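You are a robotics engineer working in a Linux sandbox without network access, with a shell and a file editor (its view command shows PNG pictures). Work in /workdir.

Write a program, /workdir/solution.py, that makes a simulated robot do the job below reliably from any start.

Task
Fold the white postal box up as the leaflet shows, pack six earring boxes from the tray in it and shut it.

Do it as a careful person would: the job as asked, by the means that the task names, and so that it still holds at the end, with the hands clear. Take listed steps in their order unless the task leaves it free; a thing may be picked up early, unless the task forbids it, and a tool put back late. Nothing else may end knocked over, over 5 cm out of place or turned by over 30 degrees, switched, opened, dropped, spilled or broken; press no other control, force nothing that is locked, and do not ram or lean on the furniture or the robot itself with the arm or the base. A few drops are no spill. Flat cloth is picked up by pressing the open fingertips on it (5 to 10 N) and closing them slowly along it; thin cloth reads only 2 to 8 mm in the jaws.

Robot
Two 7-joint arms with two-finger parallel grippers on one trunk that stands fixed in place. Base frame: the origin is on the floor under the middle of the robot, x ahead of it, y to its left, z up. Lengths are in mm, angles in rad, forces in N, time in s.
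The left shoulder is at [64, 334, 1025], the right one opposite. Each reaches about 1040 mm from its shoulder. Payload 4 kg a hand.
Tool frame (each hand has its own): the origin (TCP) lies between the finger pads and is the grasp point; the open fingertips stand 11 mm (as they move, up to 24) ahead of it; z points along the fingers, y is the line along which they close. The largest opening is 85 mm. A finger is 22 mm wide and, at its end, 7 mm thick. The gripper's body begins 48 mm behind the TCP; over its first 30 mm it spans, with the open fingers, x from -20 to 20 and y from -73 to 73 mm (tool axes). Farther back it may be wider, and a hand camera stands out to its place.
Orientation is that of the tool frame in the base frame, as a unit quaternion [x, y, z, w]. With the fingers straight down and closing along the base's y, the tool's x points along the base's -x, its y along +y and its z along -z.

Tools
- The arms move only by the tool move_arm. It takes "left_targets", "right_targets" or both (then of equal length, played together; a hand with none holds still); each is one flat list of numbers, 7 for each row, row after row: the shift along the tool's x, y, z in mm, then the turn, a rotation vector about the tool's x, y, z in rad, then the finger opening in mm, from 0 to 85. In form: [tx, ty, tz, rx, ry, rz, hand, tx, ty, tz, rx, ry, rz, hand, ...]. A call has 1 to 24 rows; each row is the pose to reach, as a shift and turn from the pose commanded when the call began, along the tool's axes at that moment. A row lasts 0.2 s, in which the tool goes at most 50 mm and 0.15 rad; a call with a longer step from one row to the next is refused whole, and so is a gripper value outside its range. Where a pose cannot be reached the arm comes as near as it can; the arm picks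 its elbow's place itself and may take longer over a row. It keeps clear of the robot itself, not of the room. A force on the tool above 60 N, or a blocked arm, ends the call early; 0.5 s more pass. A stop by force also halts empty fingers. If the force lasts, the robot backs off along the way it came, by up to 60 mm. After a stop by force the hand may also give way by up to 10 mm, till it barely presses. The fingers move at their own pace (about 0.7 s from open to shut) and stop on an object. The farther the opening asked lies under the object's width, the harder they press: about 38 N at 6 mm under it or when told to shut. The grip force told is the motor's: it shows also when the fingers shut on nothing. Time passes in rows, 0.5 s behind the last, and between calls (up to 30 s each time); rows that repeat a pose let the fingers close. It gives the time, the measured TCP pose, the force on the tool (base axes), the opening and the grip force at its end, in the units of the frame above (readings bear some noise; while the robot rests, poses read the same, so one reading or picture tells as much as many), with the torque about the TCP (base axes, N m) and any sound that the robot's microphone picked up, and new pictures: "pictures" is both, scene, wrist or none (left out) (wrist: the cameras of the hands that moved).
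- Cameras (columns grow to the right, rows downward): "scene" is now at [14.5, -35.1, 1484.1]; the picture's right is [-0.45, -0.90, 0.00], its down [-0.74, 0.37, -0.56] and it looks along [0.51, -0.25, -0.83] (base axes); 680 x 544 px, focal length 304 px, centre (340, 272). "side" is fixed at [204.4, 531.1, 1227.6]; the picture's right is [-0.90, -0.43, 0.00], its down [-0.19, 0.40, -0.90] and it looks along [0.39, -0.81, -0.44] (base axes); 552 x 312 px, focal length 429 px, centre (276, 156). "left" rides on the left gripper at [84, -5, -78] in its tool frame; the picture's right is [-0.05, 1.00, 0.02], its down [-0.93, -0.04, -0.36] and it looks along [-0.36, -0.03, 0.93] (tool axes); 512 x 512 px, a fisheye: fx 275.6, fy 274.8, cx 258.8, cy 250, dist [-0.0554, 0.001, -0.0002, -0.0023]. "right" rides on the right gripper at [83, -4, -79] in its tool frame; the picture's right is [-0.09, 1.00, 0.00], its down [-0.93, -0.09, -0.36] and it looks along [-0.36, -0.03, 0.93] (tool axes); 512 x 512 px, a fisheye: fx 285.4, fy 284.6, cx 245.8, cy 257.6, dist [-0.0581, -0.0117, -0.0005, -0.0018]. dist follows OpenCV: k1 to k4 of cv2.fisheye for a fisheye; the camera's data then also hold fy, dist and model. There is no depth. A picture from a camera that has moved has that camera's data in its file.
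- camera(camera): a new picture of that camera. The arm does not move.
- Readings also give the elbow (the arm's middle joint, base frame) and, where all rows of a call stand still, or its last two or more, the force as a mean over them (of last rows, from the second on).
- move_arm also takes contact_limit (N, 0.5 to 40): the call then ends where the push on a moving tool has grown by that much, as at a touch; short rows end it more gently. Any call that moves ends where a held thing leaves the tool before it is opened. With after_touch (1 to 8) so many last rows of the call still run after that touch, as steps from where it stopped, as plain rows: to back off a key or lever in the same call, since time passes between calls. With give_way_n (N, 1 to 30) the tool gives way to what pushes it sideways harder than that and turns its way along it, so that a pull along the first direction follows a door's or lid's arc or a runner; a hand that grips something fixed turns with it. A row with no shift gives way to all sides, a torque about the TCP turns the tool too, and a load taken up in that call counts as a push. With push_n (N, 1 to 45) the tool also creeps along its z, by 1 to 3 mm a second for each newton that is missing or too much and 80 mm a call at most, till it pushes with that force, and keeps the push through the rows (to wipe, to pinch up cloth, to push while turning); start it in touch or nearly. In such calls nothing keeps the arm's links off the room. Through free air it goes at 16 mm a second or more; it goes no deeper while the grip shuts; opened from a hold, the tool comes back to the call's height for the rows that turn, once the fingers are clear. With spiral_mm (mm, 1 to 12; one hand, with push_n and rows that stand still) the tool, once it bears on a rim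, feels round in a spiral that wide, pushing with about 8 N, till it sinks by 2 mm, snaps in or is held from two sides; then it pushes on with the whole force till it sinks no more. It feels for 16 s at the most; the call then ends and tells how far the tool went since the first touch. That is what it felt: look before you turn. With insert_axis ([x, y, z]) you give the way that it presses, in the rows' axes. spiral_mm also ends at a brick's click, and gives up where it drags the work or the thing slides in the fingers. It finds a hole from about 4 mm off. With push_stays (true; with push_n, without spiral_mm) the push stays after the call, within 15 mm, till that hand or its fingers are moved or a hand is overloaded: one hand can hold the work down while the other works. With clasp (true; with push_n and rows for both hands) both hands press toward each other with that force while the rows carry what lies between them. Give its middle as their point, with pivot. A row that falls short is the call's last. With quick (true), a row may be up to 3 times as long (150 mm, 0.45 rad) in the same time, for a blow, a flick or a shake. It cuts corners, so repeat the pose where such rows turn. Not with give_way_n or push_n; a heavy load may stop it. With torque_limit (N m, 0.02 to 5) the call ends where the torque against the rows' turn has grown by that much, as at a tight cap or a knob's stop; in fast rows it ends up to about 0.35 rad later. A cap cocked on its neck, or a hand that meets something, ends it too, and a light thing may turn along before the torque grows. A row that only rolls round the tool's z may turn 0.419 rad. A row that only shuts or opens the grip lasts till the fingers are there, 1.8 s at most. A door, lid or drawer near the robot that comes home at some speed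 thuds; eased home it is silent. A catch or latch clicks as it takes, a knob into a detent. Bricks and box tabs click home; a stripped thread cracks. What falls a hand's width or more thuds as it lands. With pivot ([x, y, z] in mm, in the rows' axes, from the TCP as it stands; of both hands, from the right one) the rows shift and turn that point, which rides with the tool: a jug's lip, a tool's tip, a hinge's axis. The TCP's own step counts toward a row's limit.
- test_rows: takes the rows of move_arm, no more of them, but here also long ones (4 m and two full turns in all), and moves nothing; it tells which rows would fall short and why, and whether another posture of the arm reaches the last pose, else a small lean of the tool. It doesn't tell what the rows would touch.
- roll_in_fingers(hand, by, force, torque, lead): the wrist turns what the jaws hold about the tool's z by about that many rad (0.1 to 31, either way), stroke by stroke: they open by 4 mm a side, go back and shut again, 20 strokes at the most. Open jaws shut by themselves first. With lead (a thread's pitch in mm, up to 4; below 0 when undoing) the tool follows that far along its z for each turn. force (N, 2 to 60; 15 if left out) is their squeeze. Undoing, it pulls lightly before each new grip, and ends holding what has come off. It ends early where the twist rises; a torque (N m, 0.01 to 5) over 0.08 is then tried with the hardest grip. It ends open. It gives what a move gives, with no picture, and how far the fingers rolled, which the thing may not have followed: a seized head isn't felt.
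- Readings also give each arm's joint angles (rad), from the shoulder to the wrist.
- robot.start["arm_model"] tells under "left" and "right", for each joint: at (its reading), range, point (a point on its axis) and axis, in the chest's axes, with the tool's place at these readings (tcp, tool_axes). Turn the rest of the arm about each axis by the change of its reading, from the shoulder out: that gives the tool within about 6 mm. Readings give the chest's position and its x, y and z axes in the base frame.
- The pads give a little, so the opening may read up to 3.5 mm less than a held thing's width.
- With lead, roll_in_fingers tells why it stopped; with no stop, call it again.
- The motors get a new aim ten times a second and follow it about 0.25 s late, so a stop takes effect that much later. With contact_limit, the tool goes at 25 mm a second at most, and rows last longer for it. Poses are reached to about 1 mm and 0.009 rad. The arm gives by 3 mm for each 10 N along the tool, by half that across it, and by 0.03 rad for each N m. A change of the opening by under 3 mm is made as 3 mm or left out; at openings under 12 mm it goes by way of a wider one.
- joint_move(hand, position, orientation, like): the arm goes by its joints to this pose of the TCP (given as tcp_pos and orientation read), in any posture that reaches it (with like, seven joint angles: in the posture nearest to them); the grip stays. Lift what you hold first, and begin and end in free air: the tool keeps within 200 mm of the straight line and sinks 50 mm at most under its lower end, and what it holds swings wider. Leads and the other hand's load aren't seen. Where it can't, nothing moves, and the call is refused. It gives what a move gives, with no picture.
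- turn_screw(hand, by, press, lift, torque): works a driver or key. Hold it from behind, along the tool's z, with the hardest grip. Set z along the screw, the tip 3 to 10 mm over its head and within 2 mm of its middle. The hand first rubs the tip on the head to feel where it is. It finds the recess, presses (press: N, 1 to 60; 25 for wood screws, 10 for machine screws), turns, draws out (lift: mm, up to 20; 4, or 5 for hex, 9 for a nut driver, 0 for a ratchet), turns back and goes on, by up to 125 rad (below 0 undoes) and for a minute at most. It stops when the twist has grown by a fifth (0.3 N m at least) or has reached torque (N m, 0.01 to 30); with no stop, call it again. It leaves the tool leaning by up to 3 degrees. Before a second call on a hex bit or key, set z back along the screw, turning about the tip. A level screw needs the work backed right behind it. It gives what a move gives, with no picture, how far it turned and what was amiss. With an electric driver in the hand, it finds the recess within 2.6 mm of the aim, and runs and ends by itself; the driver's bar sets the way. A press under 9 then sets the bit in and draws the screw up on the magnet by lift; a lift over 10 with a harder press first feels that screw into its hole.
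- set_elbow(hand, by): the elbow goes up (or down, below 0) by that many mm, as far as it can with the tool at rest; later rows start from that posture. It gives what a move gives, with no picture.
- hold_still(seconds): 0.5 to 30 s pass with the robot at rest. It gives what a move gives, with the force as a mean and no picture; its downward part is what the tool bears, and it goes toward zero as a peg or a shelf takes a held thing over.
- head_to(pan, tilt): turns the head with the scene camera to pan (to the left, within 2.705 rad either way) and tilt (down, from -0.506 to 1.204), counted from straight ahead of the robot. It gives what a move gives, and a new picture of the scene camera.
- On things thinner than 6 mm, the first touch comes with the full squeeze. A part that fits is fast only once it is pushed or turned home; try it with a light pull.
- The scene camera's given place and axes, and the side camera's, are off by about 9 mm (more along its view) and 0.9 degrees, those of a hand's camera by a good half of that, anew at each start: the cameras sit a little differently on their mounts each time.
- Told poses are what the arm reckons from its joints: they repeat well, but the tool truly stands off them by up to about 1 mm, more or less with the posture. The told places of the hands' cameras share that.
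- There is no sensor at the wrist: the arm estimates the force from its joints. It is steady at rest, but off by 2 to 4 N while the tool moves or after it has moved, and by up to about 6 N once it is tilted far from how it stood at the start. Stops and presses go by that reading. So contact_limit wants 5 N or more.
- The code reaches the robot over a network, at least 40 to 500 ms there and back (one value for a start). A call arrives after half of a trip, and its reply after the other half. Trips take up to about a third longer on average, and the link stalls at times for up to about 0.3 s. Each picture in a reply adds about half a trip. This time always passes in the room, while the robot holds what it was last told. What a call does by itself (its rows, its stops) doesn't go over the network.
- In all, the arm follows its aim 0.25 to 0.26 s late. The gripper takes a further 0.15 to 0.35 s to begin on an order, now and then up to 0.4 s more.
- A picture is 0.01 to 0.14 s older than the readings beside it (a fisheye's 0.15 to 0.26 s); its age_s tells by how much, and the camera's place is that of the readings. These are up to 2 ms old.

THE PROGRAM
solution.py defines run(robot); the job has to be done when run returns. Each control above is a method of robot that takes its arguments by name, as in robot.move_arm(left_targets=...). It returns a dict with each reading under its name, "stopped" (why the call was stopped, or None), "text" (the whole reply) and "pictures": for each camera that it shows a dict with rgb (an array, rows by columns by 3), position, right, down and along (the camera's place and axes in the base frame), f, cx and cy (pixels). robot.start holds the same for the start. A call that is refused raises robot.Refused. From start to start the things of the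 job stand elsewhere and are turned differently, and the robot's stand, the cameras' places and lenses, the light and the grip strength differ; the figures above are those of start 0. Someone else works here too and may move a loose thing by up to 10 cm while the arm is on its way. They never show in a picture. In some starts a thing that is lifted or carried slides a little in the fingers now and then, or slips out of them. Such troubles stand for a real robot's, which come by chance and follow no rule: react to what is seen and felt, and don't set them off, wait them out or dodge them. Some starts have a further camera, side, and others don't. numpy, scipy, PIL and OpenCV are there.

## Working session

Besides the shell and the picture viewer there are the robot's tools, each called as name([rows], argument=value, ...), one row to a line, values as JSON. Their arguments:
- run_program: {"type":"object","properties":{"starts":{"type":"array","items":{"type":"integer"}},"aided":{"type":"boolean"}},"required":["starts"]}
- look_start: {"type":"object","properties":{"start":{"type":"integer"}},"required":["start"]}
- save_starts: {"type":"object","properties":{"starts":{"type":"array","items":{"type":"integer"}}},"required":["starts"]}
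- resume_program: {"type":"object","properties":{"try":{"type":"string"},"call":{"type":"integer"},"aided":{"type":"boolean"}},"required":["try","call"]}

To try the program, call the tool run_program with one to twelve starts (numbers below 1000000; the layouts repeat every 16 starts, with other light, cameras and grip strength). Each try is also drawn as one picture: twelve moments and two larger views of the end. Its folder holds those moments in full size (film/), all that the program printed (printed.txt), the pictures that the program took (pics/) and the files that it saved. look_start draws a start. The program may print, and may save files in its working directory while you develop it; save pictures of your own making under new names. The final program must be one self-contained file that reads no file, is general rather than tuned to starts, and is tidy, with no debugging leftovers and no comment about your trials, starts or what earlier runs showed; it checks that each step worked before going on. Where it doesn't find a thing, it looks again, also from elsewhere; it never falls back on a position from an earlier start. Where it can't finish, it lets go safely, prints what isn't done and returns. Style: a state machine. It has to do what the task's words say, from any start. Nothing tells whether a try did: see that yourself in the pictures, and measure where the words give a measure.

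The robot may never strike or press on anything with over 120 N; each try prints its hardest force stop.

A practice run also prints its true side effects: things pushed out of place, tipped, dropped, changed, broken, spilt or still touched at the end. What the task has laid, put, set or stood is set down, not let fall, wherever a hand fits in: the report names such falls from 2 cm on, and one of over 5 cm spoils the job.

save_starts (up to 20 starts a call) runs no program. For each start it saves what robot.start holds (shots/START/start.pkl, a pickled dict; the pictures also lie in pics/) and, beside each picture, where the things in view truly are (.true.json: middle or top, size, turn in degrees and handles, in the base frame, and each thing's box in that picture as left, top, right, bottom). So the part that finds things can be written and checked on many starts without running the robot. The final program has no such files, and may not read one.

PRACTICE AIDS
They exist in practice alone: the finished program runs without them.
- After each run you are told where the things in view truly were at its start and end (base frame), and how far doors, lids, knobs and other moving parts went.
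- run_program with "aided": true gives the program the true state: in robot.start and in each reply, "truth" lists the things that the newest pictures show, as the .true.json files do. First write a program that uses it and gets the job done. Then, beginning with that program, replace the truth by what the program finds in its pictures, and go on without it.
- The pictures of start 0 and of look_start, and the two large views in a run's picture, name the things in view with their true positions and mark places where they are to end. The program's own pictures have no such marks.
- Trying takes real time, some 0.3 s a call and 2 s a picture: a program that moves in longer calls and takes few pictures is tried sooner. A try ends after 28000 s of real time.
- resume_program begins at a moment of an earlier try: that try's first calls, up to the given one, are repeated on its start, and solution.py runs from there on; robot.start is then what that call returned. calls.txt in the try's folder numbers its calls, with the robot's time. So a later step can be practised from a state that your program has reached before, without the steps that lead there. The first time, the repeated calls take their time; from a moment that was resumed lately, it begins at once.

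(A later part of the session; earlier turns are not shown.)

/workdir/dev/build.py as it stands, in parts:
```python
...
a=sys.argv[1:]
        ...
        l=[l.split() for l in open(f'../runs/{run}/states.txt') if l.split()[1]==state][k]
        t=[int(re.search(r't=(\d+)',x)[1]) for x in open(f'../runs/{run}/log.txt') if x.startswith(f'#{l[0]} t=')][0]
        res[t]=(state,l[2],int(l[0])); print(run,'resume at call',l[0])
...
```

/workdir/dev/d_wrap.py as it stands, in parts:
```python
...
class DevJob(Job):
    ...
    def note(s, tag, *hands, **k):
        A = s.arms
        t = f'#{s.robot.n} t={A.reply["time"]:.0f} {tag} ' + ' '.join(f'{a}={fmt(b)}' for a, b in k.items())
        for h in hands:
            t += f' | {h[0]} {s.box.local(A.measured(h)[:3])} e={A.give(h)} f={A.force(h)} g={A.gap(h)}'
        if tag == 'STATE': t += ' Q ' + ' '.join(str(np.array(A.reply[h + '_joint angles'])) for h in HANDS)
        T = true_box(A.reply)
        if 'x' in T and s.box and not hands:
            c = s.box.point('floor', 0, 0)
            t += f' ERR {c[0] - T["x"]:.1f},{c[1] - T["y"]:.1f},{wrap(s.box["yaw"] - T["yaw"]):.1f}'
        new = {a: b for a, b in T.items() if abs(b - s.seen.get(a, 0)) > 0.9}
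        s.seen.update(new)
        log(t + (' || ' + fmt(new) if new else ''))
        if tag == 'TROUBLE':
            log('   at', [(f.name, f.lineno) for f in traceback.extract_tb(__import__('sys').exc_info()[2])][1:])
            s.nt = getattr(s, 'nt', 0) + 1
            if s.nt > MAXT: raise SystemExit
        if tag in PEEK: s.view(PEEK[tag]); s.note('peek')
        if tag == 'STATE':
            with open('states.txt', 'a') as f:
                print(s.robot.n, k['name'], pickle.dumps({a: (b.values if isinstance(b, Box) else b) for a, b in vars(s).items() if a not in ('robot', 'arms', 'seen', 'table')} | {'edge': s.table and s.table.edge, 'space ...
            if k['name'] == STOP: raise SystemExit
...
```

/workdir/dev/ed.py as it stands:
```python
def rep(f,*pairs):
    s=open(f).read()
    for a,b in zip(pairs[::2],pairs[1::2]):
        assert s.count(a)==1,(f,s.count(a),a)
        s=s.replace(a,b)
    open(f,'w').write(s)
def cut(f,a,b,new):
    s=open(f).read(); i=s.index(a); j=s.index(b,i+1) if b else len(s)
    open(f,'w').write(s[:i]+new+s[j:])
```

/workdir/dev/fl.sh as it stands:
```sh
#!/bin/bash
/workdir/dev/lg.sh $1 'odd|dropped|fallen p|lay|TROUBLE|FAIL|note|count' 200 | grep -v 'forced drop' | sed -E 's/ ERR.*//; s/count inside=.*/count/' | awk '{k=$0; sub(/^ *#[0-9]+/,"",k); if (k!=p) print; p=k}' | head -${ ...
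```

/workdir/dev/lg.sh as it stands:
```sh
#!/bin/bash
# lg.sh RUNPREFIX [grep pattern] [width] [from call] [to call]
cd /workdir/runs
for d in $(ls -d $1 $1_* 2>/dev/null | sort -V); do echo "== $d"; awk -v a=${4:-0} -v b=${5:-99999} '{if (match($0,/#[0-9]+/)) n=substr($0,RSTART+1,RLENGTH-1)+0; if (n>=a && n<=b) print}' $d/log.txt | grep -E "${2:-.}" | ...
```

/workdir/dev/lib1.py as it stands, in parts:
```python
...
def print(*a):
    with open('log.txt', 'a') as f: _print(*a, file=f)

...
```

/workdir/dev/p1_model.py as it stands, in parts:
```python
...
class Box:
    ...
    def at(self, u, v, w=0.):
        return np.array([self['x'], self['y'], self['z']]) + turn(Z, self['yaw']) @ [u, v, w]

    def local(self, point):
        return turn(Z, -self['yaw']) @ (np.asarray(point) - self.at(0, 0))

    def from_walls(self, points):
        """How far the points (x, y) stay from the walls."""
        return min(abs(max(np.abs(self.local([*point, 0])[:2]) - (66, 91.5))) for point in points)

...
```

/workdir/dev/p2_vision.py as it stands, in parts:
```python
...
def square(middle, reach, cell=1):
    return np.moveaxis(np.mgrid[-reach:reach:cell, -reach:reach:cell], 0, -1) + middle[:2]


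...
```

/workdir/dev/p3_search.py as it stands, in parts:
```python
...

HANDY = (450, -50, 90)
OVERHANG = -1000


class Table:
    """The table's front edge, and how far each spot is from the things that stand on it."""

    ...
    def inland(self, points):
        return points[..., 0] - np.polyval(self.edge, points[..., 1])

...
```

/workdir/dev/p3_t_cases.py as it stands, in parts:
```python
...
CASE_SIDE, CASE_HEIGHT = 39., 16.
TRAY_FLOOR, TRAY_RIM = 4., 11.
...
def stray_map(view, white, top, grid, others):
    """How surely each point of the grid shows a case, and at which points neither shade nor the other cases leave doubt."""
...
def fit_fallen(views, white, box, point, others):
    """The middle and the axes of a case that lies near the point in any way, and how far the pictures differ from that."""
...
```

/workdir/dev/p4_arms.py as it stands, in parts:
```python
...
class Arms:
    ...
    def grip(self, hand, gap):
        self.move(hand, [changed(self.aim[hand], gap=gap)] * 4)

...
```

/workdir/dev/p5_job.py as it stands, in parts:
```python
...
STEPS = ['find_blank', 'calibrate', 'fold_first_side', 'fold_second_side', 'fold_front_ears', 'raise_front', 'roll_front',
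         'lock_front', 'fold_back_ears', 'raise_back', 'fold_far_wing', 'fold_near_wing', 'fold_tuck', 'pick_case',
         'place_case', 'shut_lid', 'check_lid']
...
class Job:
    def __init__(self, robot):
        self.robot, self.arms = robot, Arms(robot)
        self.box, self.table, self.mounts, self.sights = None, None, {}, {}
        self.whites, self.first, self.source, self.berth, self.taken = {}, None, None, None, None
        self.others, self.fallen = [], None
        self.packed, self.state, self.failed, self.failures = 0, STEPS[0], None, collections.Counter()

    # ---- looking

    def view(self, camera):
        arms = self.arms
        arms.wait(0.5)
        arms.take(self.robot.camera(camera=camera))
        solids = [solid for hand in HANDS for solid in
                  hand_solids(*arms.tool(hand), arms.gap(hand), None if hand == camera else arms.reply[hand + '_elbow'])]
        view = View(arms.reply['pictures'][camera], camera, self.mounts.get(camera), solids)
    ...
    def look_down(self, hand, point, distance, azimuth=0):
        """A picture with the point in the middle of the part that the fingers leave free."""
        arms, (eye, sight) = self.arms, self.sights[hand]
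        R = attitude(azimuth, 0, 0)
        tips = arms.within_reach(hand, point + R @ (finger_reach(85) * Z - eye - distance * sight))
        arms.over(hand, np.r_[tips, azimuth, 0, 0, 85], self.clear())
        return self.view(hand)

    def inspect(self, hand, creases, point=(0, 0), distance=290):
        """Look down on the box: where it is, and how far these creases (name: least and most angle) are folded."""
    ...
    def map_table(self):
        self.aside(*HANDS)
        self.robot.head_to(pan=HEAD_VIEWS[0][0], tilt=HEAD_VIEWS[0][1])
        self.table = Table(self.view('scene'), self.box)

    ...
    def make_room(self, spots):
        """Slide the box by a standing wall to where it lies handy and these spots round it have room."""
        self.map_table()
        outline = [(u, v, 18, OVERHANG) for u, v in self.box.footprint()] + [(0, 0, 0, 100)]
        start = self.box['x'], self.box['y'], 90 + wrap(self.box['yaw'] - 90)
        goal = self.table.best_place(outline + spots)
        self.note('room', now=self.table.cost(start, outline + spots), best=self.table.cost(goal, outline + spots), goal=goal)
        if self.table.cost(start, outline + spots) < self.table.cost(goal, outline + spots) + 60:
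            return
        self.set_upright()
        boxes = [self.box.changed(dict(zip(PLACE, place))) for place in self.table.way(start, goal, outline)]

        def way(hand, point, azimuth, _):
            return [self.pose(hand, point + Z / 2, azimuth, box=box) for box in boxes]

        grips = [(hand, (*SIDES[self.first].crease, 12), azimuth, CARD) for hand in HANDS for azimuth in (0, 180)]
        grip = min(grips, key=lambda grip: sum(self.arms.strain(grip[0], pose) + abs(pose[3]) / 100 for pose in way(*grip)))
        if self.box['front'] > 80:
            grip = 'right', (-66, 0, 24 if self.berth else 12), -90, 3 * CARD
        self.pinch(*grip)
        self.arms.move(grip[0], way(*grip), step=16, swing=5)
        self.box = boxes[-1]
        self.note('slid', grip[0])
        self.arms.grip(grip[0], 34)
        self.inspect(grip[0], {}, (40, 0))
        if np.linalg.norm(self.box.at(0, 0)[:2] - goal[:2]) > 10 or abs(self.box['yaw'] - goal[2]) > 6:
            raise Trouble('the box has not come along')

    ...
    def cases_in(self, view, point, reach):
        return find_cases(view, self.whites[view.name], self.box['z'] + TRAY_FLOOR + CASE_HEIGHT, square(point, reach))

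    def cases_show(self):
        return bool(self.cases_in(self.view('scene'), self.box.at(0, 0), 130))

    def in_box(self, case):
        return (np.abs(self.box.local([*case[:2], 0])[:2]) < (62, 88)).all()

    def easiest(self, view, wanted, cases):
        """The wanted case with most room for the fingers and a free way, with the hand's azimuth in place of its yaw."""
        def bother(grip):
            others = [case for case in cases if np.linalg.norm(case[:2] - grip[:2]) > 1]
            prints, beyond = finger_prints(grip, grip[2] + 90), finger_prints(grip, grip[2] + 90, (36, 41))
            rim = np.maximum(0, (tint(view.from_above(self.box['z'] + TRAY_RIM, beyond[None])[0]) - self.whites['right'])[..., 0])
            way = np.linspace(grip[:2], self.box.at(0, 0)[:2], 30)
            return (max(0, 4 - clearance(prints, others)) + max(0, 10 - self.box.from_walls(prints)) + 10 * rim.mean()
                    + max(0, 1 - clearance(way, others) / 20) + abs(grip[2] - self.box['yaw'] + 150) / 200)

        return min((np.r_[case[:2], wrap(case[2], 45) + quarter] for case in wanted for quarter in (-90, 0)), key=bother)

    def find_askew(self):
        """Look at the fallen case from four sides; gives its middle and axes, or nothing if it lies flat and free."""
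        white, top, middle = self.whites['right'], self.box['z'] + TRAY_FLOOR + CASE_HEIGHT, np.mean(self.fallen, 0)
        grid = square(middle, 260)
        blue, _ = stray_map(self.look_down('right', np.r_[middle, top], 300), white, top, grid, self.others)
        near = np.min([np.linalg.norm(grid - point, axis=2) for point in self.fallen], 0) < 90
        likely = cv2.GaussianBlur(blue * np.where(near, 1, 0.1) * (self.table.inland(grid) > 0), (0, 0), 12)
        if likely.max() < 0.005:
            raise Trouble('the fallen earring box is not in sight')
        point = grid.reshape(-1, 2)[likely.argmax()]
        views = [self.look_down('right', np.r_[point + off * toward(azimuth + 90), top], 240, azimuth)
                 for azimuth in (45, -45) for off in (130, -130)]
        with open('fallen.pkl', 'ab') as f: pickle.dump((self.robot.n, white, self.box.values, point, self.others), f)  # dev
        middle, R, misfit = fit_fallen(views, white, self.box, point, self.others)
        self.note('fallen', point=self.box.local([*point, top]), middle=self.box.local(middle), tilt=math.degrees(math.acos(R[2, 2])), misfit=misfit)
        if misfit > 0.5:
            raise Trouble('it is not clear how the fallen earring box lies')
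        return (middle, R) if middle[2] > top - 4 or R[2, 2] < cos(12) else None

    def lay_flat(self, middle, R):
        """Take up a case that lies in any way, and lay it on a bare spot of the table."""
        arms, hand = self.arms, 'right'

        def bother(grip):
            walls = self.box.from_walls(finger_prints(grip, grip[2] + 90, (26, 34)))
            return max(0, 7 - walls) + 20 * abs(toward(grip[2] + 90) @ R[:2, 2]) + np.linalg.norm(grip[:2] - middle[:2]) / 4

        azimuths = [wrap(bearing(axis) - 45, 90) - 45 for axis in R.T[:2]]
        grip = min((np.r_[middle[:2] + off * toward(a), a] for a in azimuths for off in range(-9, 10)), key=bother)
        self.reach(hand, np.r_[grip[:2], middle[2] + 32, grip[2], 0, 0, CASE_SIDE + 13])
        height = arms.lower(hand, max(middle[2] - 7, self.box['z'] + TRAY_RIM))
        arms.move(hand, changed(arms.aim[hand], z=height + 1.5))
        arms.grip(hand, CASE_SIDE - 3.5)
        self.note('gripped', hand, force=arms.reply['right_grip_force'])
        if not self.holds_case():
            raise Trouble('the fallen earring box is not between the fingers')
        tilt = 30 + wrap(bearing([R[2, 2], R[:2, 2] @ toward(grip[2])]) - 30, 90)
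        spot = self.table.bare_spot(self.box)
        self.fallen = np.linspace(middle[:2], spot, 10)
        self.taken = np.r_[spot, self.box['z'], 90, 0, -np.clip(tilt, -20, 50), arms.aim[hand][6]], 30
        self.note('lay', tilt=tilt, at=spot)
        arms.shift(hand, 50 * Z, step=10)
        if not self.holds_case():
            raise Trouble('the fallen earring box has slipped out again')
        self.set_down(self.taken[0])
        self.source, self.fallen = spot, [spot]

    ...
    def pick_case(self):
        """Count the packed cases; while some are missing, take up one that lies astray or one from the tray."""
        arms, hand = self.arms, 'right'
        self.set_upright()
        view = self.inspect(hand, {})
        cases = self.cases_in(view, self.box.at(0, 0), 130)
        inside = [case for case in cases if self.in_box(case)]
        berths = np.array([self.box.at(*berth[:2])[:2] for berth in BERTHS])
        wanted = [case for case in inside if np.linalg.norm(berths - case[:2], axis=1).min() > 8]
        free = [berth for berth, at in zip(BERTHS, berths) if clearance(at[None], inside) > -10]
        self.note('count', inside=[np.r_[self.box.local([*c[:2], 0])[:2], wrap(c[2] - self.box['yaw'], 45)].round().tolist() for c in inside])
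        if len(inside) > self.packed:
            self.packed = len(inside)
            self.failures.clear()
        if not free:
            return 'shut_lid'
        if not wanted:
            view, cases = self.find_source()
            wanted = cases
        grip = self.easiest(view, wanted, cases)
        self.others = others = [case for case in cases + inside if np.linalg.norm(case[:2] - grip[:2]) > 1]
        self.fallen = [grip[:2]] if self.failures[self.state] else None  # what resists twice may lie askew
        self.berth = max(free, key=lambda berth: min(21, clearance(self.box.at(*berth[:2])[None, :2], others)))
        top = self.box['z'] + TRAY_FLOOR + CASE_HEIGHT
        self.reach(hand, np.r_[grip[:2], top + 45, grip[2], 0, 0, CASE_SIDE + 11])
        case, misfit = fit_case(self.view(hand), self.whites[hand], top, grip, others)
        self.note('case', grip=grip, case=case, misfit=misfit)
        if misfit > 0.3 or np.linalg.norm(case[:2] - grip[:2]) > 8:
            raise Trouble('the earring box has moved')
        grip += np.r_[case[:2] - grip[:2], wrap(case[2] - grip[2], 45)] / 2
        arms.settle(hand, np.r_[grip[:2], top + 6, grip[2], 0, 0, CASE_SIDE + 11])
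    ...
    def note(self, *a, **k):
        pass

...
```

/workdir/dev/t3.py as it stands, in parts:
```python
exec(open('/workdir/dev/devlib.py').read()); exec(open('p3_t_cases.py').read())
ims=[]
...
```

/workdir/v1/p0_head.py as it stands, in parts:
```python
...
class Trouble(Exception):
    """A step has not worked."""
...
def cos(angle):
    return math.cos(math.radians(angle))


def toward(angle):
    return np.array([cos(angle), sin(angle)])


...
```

View /tmp/m.png

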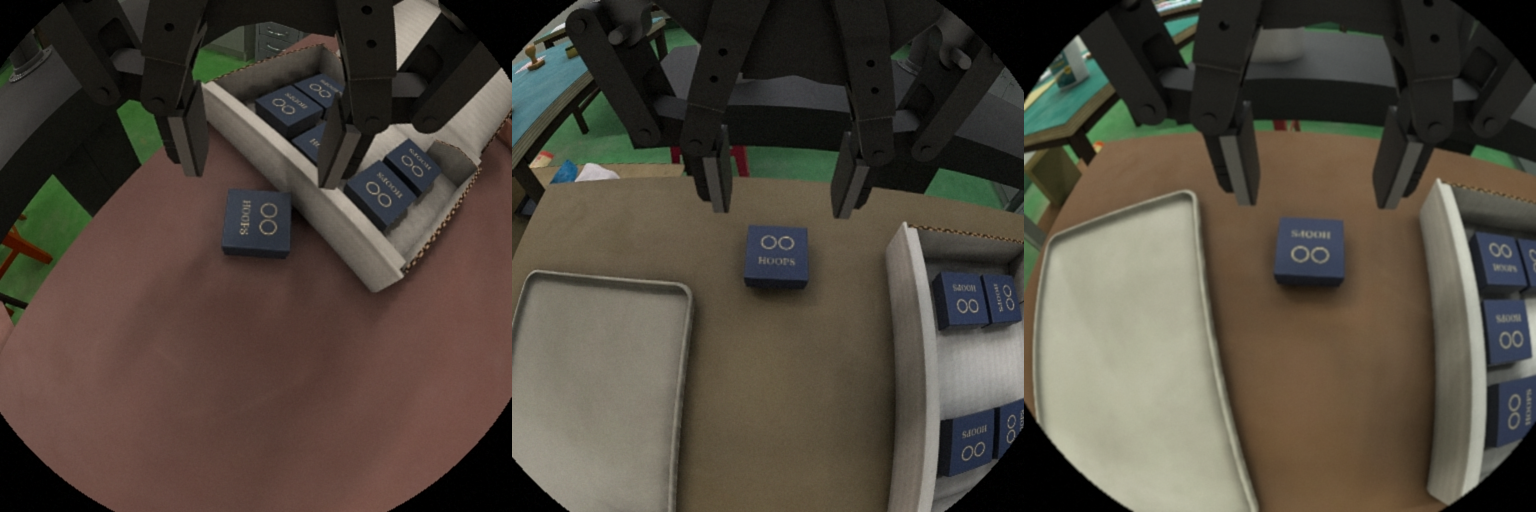

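```bash
cd /workdir/dev; grep -n "in_box" p*.py d_wrap.py; python3 - <<'E'
import importlib.util
sp=importlib.util.spec_from_file_location('ed','/workdir/dev/ed.py'); ed=importlib.util.module_from_spec(sp); sp.loader.exec_module(ed)
ed.rep('p1_model.py','''    def from_walls(self, points):''','''    def holds(self, point):
        return (np.abs(self.local([*point[:2], 0])[:2]) < (62, 88)).all()

    def carried(self, place, before):
        """Where a thing that lay in the box at this place (x, y, yaw) before lies now."""
        return np.r_[self.at(*before.local([*place[:2], 0]))[:2], place[2] + self['yaw'] - before['yaw']]

    def from_walls(self, points):''')
ed.cut('p5_job.py','    def in_box(','    def easiest(','')
s=open('p5_job.py').read().replace('self.in_box(','self.box.holds('); open('p5_job.py','w').write(s)
ed.cut('p5_job.py','    def find_askew(','    def lay_flat(','''    def find_askew(self):
        """Look at the fallen case from four sides; gives its middle and axes, or nothing if it lies flat and free."""
        white, top, about = self.whites['right'], self.box['z'] + TRAY_FLOOR + CASE_HEIGHT, np.mean(self.fallen, 0)
        cases, before = self.others
        others = [self.box.carried(case, before) if before.holds(case) else case for case in cases]
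        grid = square(about, 260)
        blue, _ = stray_map(self.look_down('right', np.r_[about, top], 300), white, top, grid, others)
        near = np.min([np.linalg.norm(grid - point, axis=2) for point in self.fallen], 0) < 90
        likely = cv2.GaussianBlur(blue * np.where(near, 1, 0.1) * (self.table.inland(grid) > 0), (0, 0), 12)
        if likely.max() < 0.005:
            raise Trouble('the fallen earring box is not in sight')
        point = grid.reshape(-1, 2)[likely.argmax()]
        views = [self.look_down('right', np.r_[point + off * toward(azimuth + 90), top], 240, azimuth)
                 for azimuth in (45, -45) for off in (130, -130)]
        with open('fallen.pkl', 'ab') as f: pickle.dump((self.robot.n, white, self.box.values, point, others), f)  # dev
        middle, R, misfit = fit_fallen(views, white, self.box, point, others)
        self.note('fallen', point=self.box.local([*point, top]), middle=self.box.local(middle), tilt=math.degrees(math.acos(R[2, 2])), misfit=misfit)
        if misfit > 0.5:
            raise Trouble('it is not clear how the fallen earring box lies')
        against_box = self.box.from_walls([middle[:2]]) < 42 and not self.box.holds(middle)
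        return (middle, R) if middle[2] > top - 4 or R[2, 2] < cos(12) or against_box else None

''')
ed.rep('p5_job.py','''max(middle[2] - 7, self.box['z'] + TRAY_RIM))''','''np.clip(self.box['z'] + TRAY_RIM, middle[2] - 7, middle[2] - 3))''',
'''        self.others = others = [case for case in cases + inside if np.linalg.norm(case[:2] - grip[:2]) > 1]
''','''        others = [case for case in cases + inside if np.linalg.norm(case[:2] - grip[:2]) > 1]
        self.others = others, self.box
''','''        self.map_table()
        askew =''','''        self.map_table()
        self.inspect('right', {})
        askew =''')
ed.cut('p5_job.py','''        self.box, self.table, self.mounts''','''    # ---- looking''','''        self.box, self.table = None, None
        self.mounts, self.sights, self.whites = {}, {}, {}  # of each camera: its error, its free view, the card's tint
        self.first = None  # the side that is folded first
        self.source, self.berth = None, None  # where the cases lie, and where the next one goes
        self.taken = None  # the pose at which the held case can be put back, and how high it is gripped
        self.others = None  # the cases that were left lying, and the box as it stood then
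        self.fallen = None  # points near which a case may lie askew
        self.packed, self.state, self.failed, self.failures = 0, STEPS[0], None, collections.Counter()

''')
E
cd ../runs; for r in 074 075 076; do grep -c "limit" ${r}_*/log.txt 2>/dev/null | tr '\n' ' ' | sed 's#/log.txt##g'; echo; done; cat ../dev/reach.txt | head -20
```

```text
p5_job.py:406:    def in_box(self, case):
p5_job.py:691:        inside = [case for case in cases if self.in_box(case)]
p5_job.py:736:                cases = [case for case in self.cases_in(self.view('scene'), self.box.at(-150, 0), 400) if not self.in_box(case)]
p5_job.py:740:                cases = [case for case in self.cases_in(view, self.source, 170) if not self.in_box(case)]
0 
075_start201:10 075_start207:2 075_start208:11 075_start209:5 075_start212:10 075_start213:10 075_start214:9 075_start215:9 075_start216:1 075_start217:11 075_start218:1 075_start219:11 
0 
import glob,re,collections,sys
for d in sorted(sum((glob.glob(a+'_*') for a in sys.argv[1:]),[])):
    st='';out=[];side=[]
    for l in open(d+'/log.txt'):
        m=re.search(r'STATE name=(\w+)',l)
        if m: st=m[1]
        m=re.search(r' side side=(\w+) hand=(\w+)',l)
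        if m: side.append(m[1][0]+m[2][0].upper())
        if 'out of reach' in l:
            out.append(st+':'+re.search(r"(\w)\w+ hand out",l)[1]+':'+','.join(x[-12:]+'-'+y for x,y in re.findall(r'\(rows? [\d, to]+: ([^;]*); short by (\d+)',l)))
    print(d[:3],d[9:],' '.join(side),*out,end=' | ')
```

```bash
cd /workdir/dev; ./build.py --resume 088_start405 pick_case 2 --stop shut_lid --maxt 16 --drops "(2,'box',20,40,-60),(3,'box',-99,10,-45),(3,'box',-92,-40,-80),(4,'box',0,-120,-60),(4,'box',-30,0,-45)"
```

```text
088_start405 resume at call 418
```

resume_program(try="088_start405", call=419, aided=true)

```text
start 405: the program ran to its end; ended at 901 s after 18 calls; force stops 0; side effects: earring box is still touched; picture: runs/089_start405/film.png
truly, at the start (base frame, mm): white postal box middle [524.0, -84.0, 734.0], turned -100.0 degrees; earring box middle [656.0, -356.0, 745.0], turned -78.0 degrees; white postal box inside top [526.0, -85.0, 736.0], turned -100.0 degrees; earring box middle [650.0, -285.0, 745.0], turned 166.0 degrees; earring box middle [580.0, -302.0, 745.0], turned -144.0 degrees; earring box middle [507.0, -340.0, 745.0], turned -140.0 degrees; earring box middle [583.0, -395.0, 745.0], turned 169.0 degrees; earring box middle [525.0, -401.0, 745.0], turned -113.0 degrees; white postal box inner wall middle [395.0, -62.0, 734.0], turned to 0.0 degrees (shut 90.0, open 0.0); white postal box wall top middle [416.0, -66.0, 734.0], turned to -0.0 degrees (shut 90.0, open 0.0); white postal box front wall middle [437.0, -70.0, 734.0], turned to -0.0 degrees (shut 90.0, open 0.0); white postal box left front ear middle [455.0, 39.0, 734.0], turned to 0.0 degrees (shut 90.0, open 0.0); white postal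 box right front ear middle [418.0, -178.0, 734.0], turned to 0.0 degrees (shut 90.0, open 0.0); white postal box left side middle [542.0, 24.0, 734.0], turned to 0.0 degrees (shut 90.0, open 0.0); spray bottle trigger middle [159.0, -696.0, 978.0], turned to -0.0 degrees (shut 0.0, open 20.0); white postal box right side middle [505.0, -193.0, 734.0], turned to 0.0 degrees (shut 90.0, open 0.0)
truly, at the end (base frame, mm): white postal box middle [457.0, -75.0, 734.0], turned -1.0 degrees; earring box middle [406.0, -47.0, 744.0], turned 179.0 degrees; white postal box inside top [457.0, -74.0, 736.0], turned -1.0 degrees; earring box middle [506.0, -48.0, 744.0], turned 179.0 degrees; earring box middle [656.0, -356.0, 745.0], turned -78.0 degrees; earring box middle [583.0, -395.0, 745.0], turned 169.0 degrees; earring box middle [525.0, -402.0, 745.0], turned -114.0 degrees; earring box middle [650.0, -285.0, 745.0], turned 166.0 degrees; tray middle [585.0, -347.0, 738.0], turned 105.0 degrees; white postal box right front ear middle [525.0, -142.0, 753.0], turned to 89.4 degrees (shut 90.0, open 0.0); white postal box front wall middle [455.0, -145.0, 753.0], turned to 89.2 degrees (shut 90.0, open 0.0); white postal box wall top middle [455.0, -141.0, 771.0], turned to 89.6 degrees (shut 90.0, open 0.0); white postal box inner wall middle [456.0, -138.0, 753.0], turned to 89.3 degrees (shut 90.0, open 0.0); grooved roller middle [427.0, 331.0, 761.0], turned -92.0 degrees; plain roller middle [498.0, 337.0, 761.0], turned -92.0 degrees; white postal box left front ear middle [387.0, -140.0, 752.0], turned to 89.5 degrees (shut 90.0, open 0.0)
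truly, parts that move: white postal box inner wall turns from 90 (shut) to 0 (open) degrees: 0 at the start, 0 to 100.5 on the way, 89.3 at the end; white postal box wall top turns from 90 (shut) to 0 (open) degrees: -0 at the start, -0 to 98.7 on the way, 89.6 at the end; white postal box front wall turns from 90 (shut) to 0 (open) degrees: -0 at the start, -0 to 91.7 on the way, 89.2 at the end; white postal box left front ear turns from 90 (shut) to 0 (open) degrees: 0 at the start, -60.5 to 162.8 on the way, 89.5 at the end; white postal box right front ear turns from 90 (shut) to 0 (open) degrees: 0 at the start, -28 to 157.9 on the way, 89.4 at the end; white postal box left side turns from 90 (shut) to 0 (open) degrees: 0 at the start, 0 to 154.7 on the way, 90.8 at the end; spray bottle trigger turns from 0 (shut) to 20 (open) degrees: -0 at the start, -0 to -0 on the way, -0 at the end; white postal box right side turns from 90 (shut) to 0 (open) degrees: 0 at the start, 0 to 146.1 on the way, 89 at the end
```

```bash
cd /workdir/dev; ./fl.sh 089_start405 130 | grep -vE '5[2-6]\], [01]\)\]$'| cut -c1-200
```

```text
== 089_start405
#423 count
FAIL _pickle.PicklingError: Can't pickle <class '<run_path>.Box'>: import of module '<run_path>' failed [('note', 1846)]
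```

```bash
cd /workdir/dev; sed -i "s/('robot', 'arms', 'seen', 'table')/('robot', 'arms', 'seen', 'table', 'others')/" d_wrap.py; ./build.py --resume 088_start405 pick_case 2 --stop shut_lid --maxt 16 --drops "(2,'box',20,40,-60),(3,'box',-99,10,-45),(3,'box',-92,-40,-80),(4,'box',0,-120,-60),(4,'box',-30,0,-45)"
```

```text
088_start405 resume at call 418
```

resume_program(try="088_start405", call=418, aided=true)

```text
start 405: the program ran to its end; ended at 1726 s after 478 calls; force stops 0; side effects: none; picture: runs/090_start405/film.png
truly, at the start (base frame, mm): white postal box middle [524.0, -84.0, 734.0], turned -100.0 degrees; earring box middle [656.0, -356.0, 745.0], turned -78.0 degrees; white postal box inside top [526.0, -85.0, 736.0], turned -100.0 degrees; earring box middle [650.0, -285.0, 745.0], turned 166.0 degrees; earring box middle [580.0, -302.0, 745.0], turned -144.0 degrees; earring box middle [507.0, -340.0, 745.0], turned -140.0 degrees; earring box middle [583.0, -395.0, 745.0], turned 169.0 degrees; earring box middle [525.0, -401.0, 745.0], turned -113.0 degrees; white postal box inner wall middle [395.0, -62.0, 734.0], turned to 0.0 degrees (shut 90.0, open 0.0); white postal box wall top middle [416.0, -66.0, 734.0], turned to -0.0 degrees (shut 90.0, open 0.0); white postal box front wall middle [437.0, -70.0, 734.0], turned to -0.0 degrees (shut 90.0, open 0.0); white postal box left front ear middle [455.0, 39.0, 734.0], turned to 0.0 degrees (shut 90.0, open 0.0); white postal box right front ear middle [418.0, -178.0, 734.0], turned to 0.0 degrees (shut 90.0, open 0.0); white postal box left side middle [542.0, 24.0, 734.0], turned to 0.0 degrees (shut 90.0, open 0.0); spray bottle trigger middle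 [159.0, -696.0, 978.0], turned to -0.0 degrees (shut 0.0, open 20.0); white postal box right side middle [505.0, -193.0, 734.0], turned to 0.0 degrees (shut 90.0, open 0.0)
truly, at the end (base frame, mm): white postal box middle [442.0, -79.0, 734.0], turned -9.0 degrees; earring box middle [396.0, -47.0, 744.0], turned 171.0 degrees; white postal box inside top [442.0, -77.0, 736.0], turned -9.0 degrees; earring box middle [495.0, -62.0, 744.0], turned 170.0 degrees; earring box middle [435.0, -103.0, 744.0], turned -100.0 degrees; earring box middle [388.0, -86.0, 744.0], turned 171.0 degrees; earring box middle [448.0, -48.0, 744.0], turned 81.0 degrees; earring box middle [487.0, -107.0, 744.0], turned 171.0 degrees; white postal box left side middle [352.0, -64.0, 753.0], turned to 90.8 degrees (shut 90.0, open 0.0); white postal box wall top middle [431.0, -144.0, 771.0], turned to 91.2 degrees (shut 90.0, open 0.0); white postal box left front ear middle [364.0, -133.0, 752.0], turned to 89.5 degrees (shut 90.0, open 0.0); white postal box left lid wing middle [379.0, 71.0, 812.0], turned to 96.0 degrees (shut 90.0, open 0.0); white postal box left back ear middle [382.0, -7.0, 752.0], turned to 102.4 degrees (shut 90.0, open 0.0); white postal box inner wall middle [432.0, -140.0, 753.0], turned to 87.7 degrees (shut 90.0, open 0.0); white postal box front wall middle [431.0, -147.0, 753.0], turned to 89.2 degrees (shut 90.0, open 0.0); white postal box lid middle [465.0, 65.0, 801.0], turned to 2.6 degrees (shut 90.0, open 0.0)
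truly, parts that move: white postal box inner wall turns from 90 (shut) to 0 (open) degrees: 0 at the start, 0 to 100.5 on the way, 87.7 at the end; white postal box wall top turns from 90 (shut) to 0 (open) degrees: -0 at the start, -0 to 98.7 on the way, 91.2 at the end; white postal box front wall turns from 90 (shut) to 0 (open) degrees: -0 at the start, -0 to 91.7 on the way, 89.2 at the end; white postal box left front ear turns from 90 (shut) to 0 (open) degrees: 0 at the start, -60.5 to 162.8 on the way, 89.5 at the end; white postal box right front ear turns from 90 (shut) to 0 (open) degrees: 0 at the start, -28 to 157.9 on the way, 89.4 at the end; white postal box left side turns from 90 (shut) to 0 (open) degrees: 0 at the start, 0 to 154.7 on the way, 90.8 at the end; spray bottle trigger turns from 0 (shut) to 20 (open) degrees: -0 at the start, -0 to -0 on the way, -0 at the end; white postal box right side turns from 90 (shut) to 0 (open) degrees: 0 at the start, 0 to 146.1 on the way, 89 at the end
place_case: forced drop
place_case: forced drop
place_case: forced drop
place_case: forced drop
place_case: forced drop
```

```bash
cd /workdir/dev; ./fl.sh 090_start405 130 | grep -vE '5[2-6]\], [01]\)\]$'| cut -c1-200
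```

```text
== 090_start405
#422 count
#437 dropped kind=box a=20
 #449 odd [([-99, -2, 21], 51)]
#479 fallen point=[-97.5 14.7 20 ] middle=[-96.1 16 8.1] tilt=0.14 misfit=0.04
#485 lay tilt=0.03 at=[408.1 -262.9]
#508 fallen point=[-192 -0.4 20 ] middle=[-192.4 -1.2 8.1] tilt=0.16 misfit=0.07
#511 count
 #527 odd [([-16, 51, 51], 1)]
#539 count
#556 dropped kind=box a=-99
#582 fallen point=[-100.3 7.1 20 ] middle=[-97.9 10.7 8.1] tilt=0.21 misfit=0.05
#588 lay tilt=0.02 at=[602.9 -197 ]
#610 fallen point=[-97.7 -182.4 20 ] middle=[-98.3 -183.2 8.2] tilt=0.45 misfit=0.08
#613 count
#629 dropped kind=box a=-92
#655 fallen point=[-90.7 -49 20 ] middle=[-88.7 -48.2 8.2] tilt=0.30 misfit=0.15
#660 lay tilt=0.20 at=[603.3 -196.1]
#683 fallen point=[-89 -179.8 20 ] middle=[-89.4 -180.6 8.2] tilt=0.35 misfit=0.08
#686 count
#716 count
#733 dropped kind=box a=0
 #744 odd [([7, -116, 21], 52)]
 #747 odd [([8, -119, 21], 52)]
#759 fallen point=[7.6 -116.6 20 ] middle=[6.9 -117.9 20.6] tilt=55 misfit=0.06
#765 lay tilt=55 at=[603.4 -195.8]
#787 fallen point=[-96.1 -180.1 20 ] middle=[-96.4 -180.9 8.1] tilt=0.29 misfit=0.08
#790 count
#807 dropped kind=box a=-30
#833 fallen point=[-30.9 0.6 20 ] middle=[-31.3 1.2 12.6] tilt=10.2 misfit=0.03
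#836 count
#861 count
#896 count
```

```bash
cd /workdir/dev; ./build.py --final; cd ..; wc -l solution.py; awk 'length>130{print FILENAME":"FNR": "length}' solution.py; grep -nE "note\(|dev|debug|pickle|open\(|truth|start [0-9]|TODO" solution.py; python3 -m pyflakes solution.py 2>&1 | head; cd /tmp; python3 - <<'E'
import ast,re,collections
src=open('/workdir/solution.py').read(); t=ast.parse(src)
words=collections.Counter(re.findall(r'\w+',src))
for n in ast.walk(t):
    if isinstance(n,(ast.FunctionDef,ast.ClassDef)) and words[n.name]<2: print('unused def',n.name)
    if isinstance(n,ast.FunctionDef):
        st={x.id for x in ast.walk(n) if isinstance(x,ast.Name) and isinstance(x.ctx,ast.Store)}|{a.arg for a in n.args.args}
        ld={x.id for x in ast.walk(n) if isinstance(x,ast.Name) and isinstance(x.ctx,ast.Load)}
        if st-ld-{'_','self'}: print(n.name,st-ld-{'_','self'})
for n in t.body:
    if isinstance(n,ast.Assign):
        for x in ast.walk(n.targets[0]):
            if isinstance(x,ast.Name) and words[x.id]<2: print('unused const',x.id)
print([m.start() for m in re.finditer(r'\n\n\n\n',src)], [src[:m.start()].count('\n') for m in re.finditer(r'[^\n]\n\n(# ----|def |class )',src)])
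E
grep -n "#" /workdir/solution.py | cut -c1-170
```

```text
1695 solution.py
solution.py:1556: 131
python3.13: No module named pyflakes
unused def __getitem__
[21494] [651]
53:# ---------------------------------------------------------------- the box
54:# Box axes: u from the floor's middle toward the lid, v to the left, w up from the table.
206:# ---------------------------------------------------------------- seeing
436:    least_miss = np.where(table.inland(grid) > 5, -1, -0.3 * bright)  # beyond the table, other things may be white too
551:# ---------------------------------------------------------------- the earring boxes
552:# An earring box is called a case here; its place is [x, y, yaw].
654:# ---------------------------------------------------------------- the arms
655:# A hand's pose is [x, y, z, azimuth, lean x, lean y, gap]: the point midway between the finger ends, the way
656:# that the hand's camera stands out, how far the hand leans toward x and y, and the opening.
658:ARM, HAND = 680., 330.  # the longest easy stretch from shoulder to wrist, and the way from there to the finger ends
659:AT_EASE = [0.4, 0.15, 0.7, 1.8, -0.1, 1.3, -0.8]  # joint angles of an arm that stands aside
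763:        if stopped and 'left the tool' in stopped:  # also told when card that a finger pushes slides off it
862:# ---------------------------------------------------------------- the job
866:MIDDLE = 57.  # u of the blank's middle
867:TRAVEL = 160.  # height at which the hands pass over the things on the table
868:BERTHS = [(29, 50, 180), (29, -50, 180), (-16, 50, 180), (-16, -50, 180), (-23, 0, -90), (32, 0, -90)]  # u, v, azimuth
869:CARRY = 45.  # height at which a case passes over the front wall
883:    crease: tuple  # the point of its crease at which the hand works
884:    out: float  # the way in which it lies from there
886:    gap: float  # the opening of the hand
887:    bite: float  # how far the hand is aimed into its cut edge
925:        self.mounts, self.sights, self.whites = {}, {}, {}  # of each camera: its error, its free view, the card's tint
926:        self.first = None  # the side that is folded first
927:        self.source, self.berth = None, None  # where the cases lie, and where the next one goes
928:        self.taken = None  # the pose at which the held case can be put back, and how high it is gripped
929:        self.others = None  # the cases that were left lying, and the box as it stood then
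930:        self.fallen = None  # points near which a case may lie askew
933:    # ---- looking
1009:    # ---- moving about the box
1040:        self.arms.raise_elbow(hand)  # out of the other arm's way
1076:    # ---- folding
1302:    # ---- the states; each gives the name of the next
1378:            if self.box['top'] > top:  # already creased
1529:        self.fallen = [grip[:2]] if self.failures[self.state] else None  # what resists twice may lie askew
1541:        for z in (ground + 1.5, self.box['z'] + TRAY_RIM + 1.5):  # the lower grip may take in the tray's rim
```

```bash
cd /workdir/dev; python3 - <<'E'
import importlib.util
sp=importlib.util.spec_from_file_location('ed','/workdir/dev/ed.py'); ed=importlib.util.module_from_spec(sp); sp.loader.exec_module(ed)
ed.rep('p3_search.py','''


HANDY = (450, -50, 90)
OVERHANG = -1000
''','''

# ---------------------------------------------------------------- the table

HANDY = (450, -50, 90)  # the place (x, y, yaw) at which both arms reach round the box
OVERHANG = -1000  # the way to the table's edge that is asked of a spot which may lie beyond it
''')
ed.rep('p5_job.py','''                cases = [case for case in self.cases_in(self.view('scene'), self.box.at(-150, 0), 400) if not self.box.holds(case)]
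''','''                cases = self.unpacked(self.view('scene'), self.box.at(-150, 0), 400)
''','''                cases = [case for case in self.cases_in(view, self.source, 170) if not self.box.holds(case)]
''','''                cases = self.unpacked(view, self.source, 170)
''','''    def cases_show(self):''','''    def unpacked(self, view, point, reach):
        return [case for case in self.cases_in(view, point, reach) if not self.box.holds(case)]

    def cases_show(self):''')
open('p3_t_cases.py','a').write('\n')
E
./build.py --final; cd ..; awk 'length>130{print FILENAME":"FNR": "length}' solution.py; python3 - <<'E'
import re
src=open('/workdir/solution.py').read()
print([m.start() for m in re.finditer(r'\n\n\n\n',src)], [src[:m.start()].count('\n') for m in re.finditer(r'[^\n]\n\n(# ----|def |class )',src)])
E
sed -n 468,484p solution.py; sed -n 1255,1308p solution.py; cp solution.py dev/final_v2.txt; md5sum solution.py
```

```text
[] []
        shape = slopes(silhouette(box.changed({'yaw': yaw}), view.eye), 1.)
        left, top, width, height = cv2.boundingRect(shape.any(2).astype(np.uint8))
        match = cv2.matchTemplate(edges, shape[top:top + height, left:left + width], cv2.TM_CCORR)
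        _, score, _, (column, row) = cv2.minMaxLoc(match / np.linalg.norm(shape, axis=2).sum())
        if score > best:
            best = score
            found = box.changed({'x': box['x'] + CELL * (row - top), 'y': box['y'] + CELL * (column - left), 'yaw': yaw})
    return found, best


# ---------------------------------------------------------------- the table

HANDY = (450, -50, 90)  # the place (x, y, yaw) at which both arms reach round the box
OVERHANG = -1000  # the way to the table's edge that is asked of a spot which may lie beyond it


class Table:
            way = np.linspace(grip[:2], self.box.at(0, 0)[:2], 30)
            return (max(0, 4 - clearance(prints, others)) + max(0, 10 - self.box.from_walls(prints)) + 10 * rim.mean()
                    + max(0, 1 - clearance(way, others) / 20) + abs(grip[2] - self.box['yaw'] + 150) / 200)

        return min((np.r_[case[:2], wrap(case[2], 45) + quarter] for case in wanted for quarter in (-90, 0)), key=bother)

    def find_askew(self):
        """Look at the fallen case from four sides; gives its middle and axes, or nothing if it lies flat and free."""
        white, top, about = self.whites['right'], self.box['z'] + TRAY_FLOOR + CASE_HEIGHT, np.mean(self.fallen, 0)
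        cases, before = self.others
        others = [self.box.carried(case, before) if before.holds(case) else case for case in cases]
        grid = square(about, 260)
        blue, _ = stray_map(self.look_down('right', np.r_[about, top], 300), white, top, grid, others)
        near = np.min([np.linalg.norm(grid - point, axis=2) for point in self.fallen], 0) < 90
        likely = cv2.GaussianBlur(blue * np.where(near, 1, 0.1) * (self.table.inland(grid) > 0), (0, 0), 12)
        if likely.max() < 0.005:
            raise Trouble('the fallen earring box is not in sight')
        point = grid.reshape(-1, 2)[likely.argmax()]
        views = [self.look_down('right', np.r_[point + off * toward(azimuth + 90), top], 240, azimuth)
                 for azimuth in (45, -45) for off in (130, -130)]
        middle, R, misfit = fit_fallen(views, white, self.box, point, others)
        if misfit > 0.5:
            raise Trouble('it is not clear how the fallen earring box lies')
        against_box = self.box.from_walls([middle[:2]]) < 42 and not self.box.holds(middle)
        return (middle, R) if middle[2] > top - 4 or R[2, 2] < cos(12) or against_box else None

    def lay_flat(self, middle, R):
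        """Take up a case that lies in any way, and lay it on a bare spot of the table."""
        arms, hand = self.arms, 'right'

        def bother(grip):
            walls = self.box.from_walls(finger_prints(grip, grip[2] + 90, (26, 34)))
            return max(0, 7 - walls) + 20 * abs(toward(grip[2] + 90) @ R[:2, 2]) + np.linalg.norm(grip[:2] - middle[:2]) / 4

        azimuths = [wrap(bearing(axis) - 45, 90) - 45 for axis in R.T[:2]]
        grip = min((np.r_[middle[:2] + off * toward(a), a] for a in azimuths for off in range(-9, 10)), key=bother)
        self.reach(hand, np.r_[grip[:2], middle[2] + 32, grip[2], 0, 0, CASE_SIDE + 13])
        height = arms.lower(hand, np.clip(self.box['z'] + TRAY_RIM, middle[2] - 7, middle[2] - 3))
        arms.move(hand, changed(arms.aim[hand], z=height + 1.5))
        arms.grip(hand, CASE_SIDE - 3.5)
        if not self.holds_case():
            raise Trouble('the fallen earring box is not between the fingers')
        tilt = 30 + wrap(bearing([R[2, 2], R[:2, 2] @ toward(grip[2])]) - 30, 90)
        spot = self.table.bare_spot(self.box)
        self.fallen = np.linspace(middle[:2], spot, 10)
        self.taken = np.r_[spot, self.box['z'], 90, 0, -np.clip(tilt, -20, 50), arms.aim[hand][6]], 30
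        arms.shift(hand, 50 * Z, step=10)
        if not self.holds_case():
            raise Trouble('the fallen earring box has slipped out again')
        self.set_down(self.taken[0])
        self.source, self.fallen = spot, [spot]

    # ---- the states; each gives the name of the next

dbb913af77f4f1c055e1c98cd38961bc  solution.py
```

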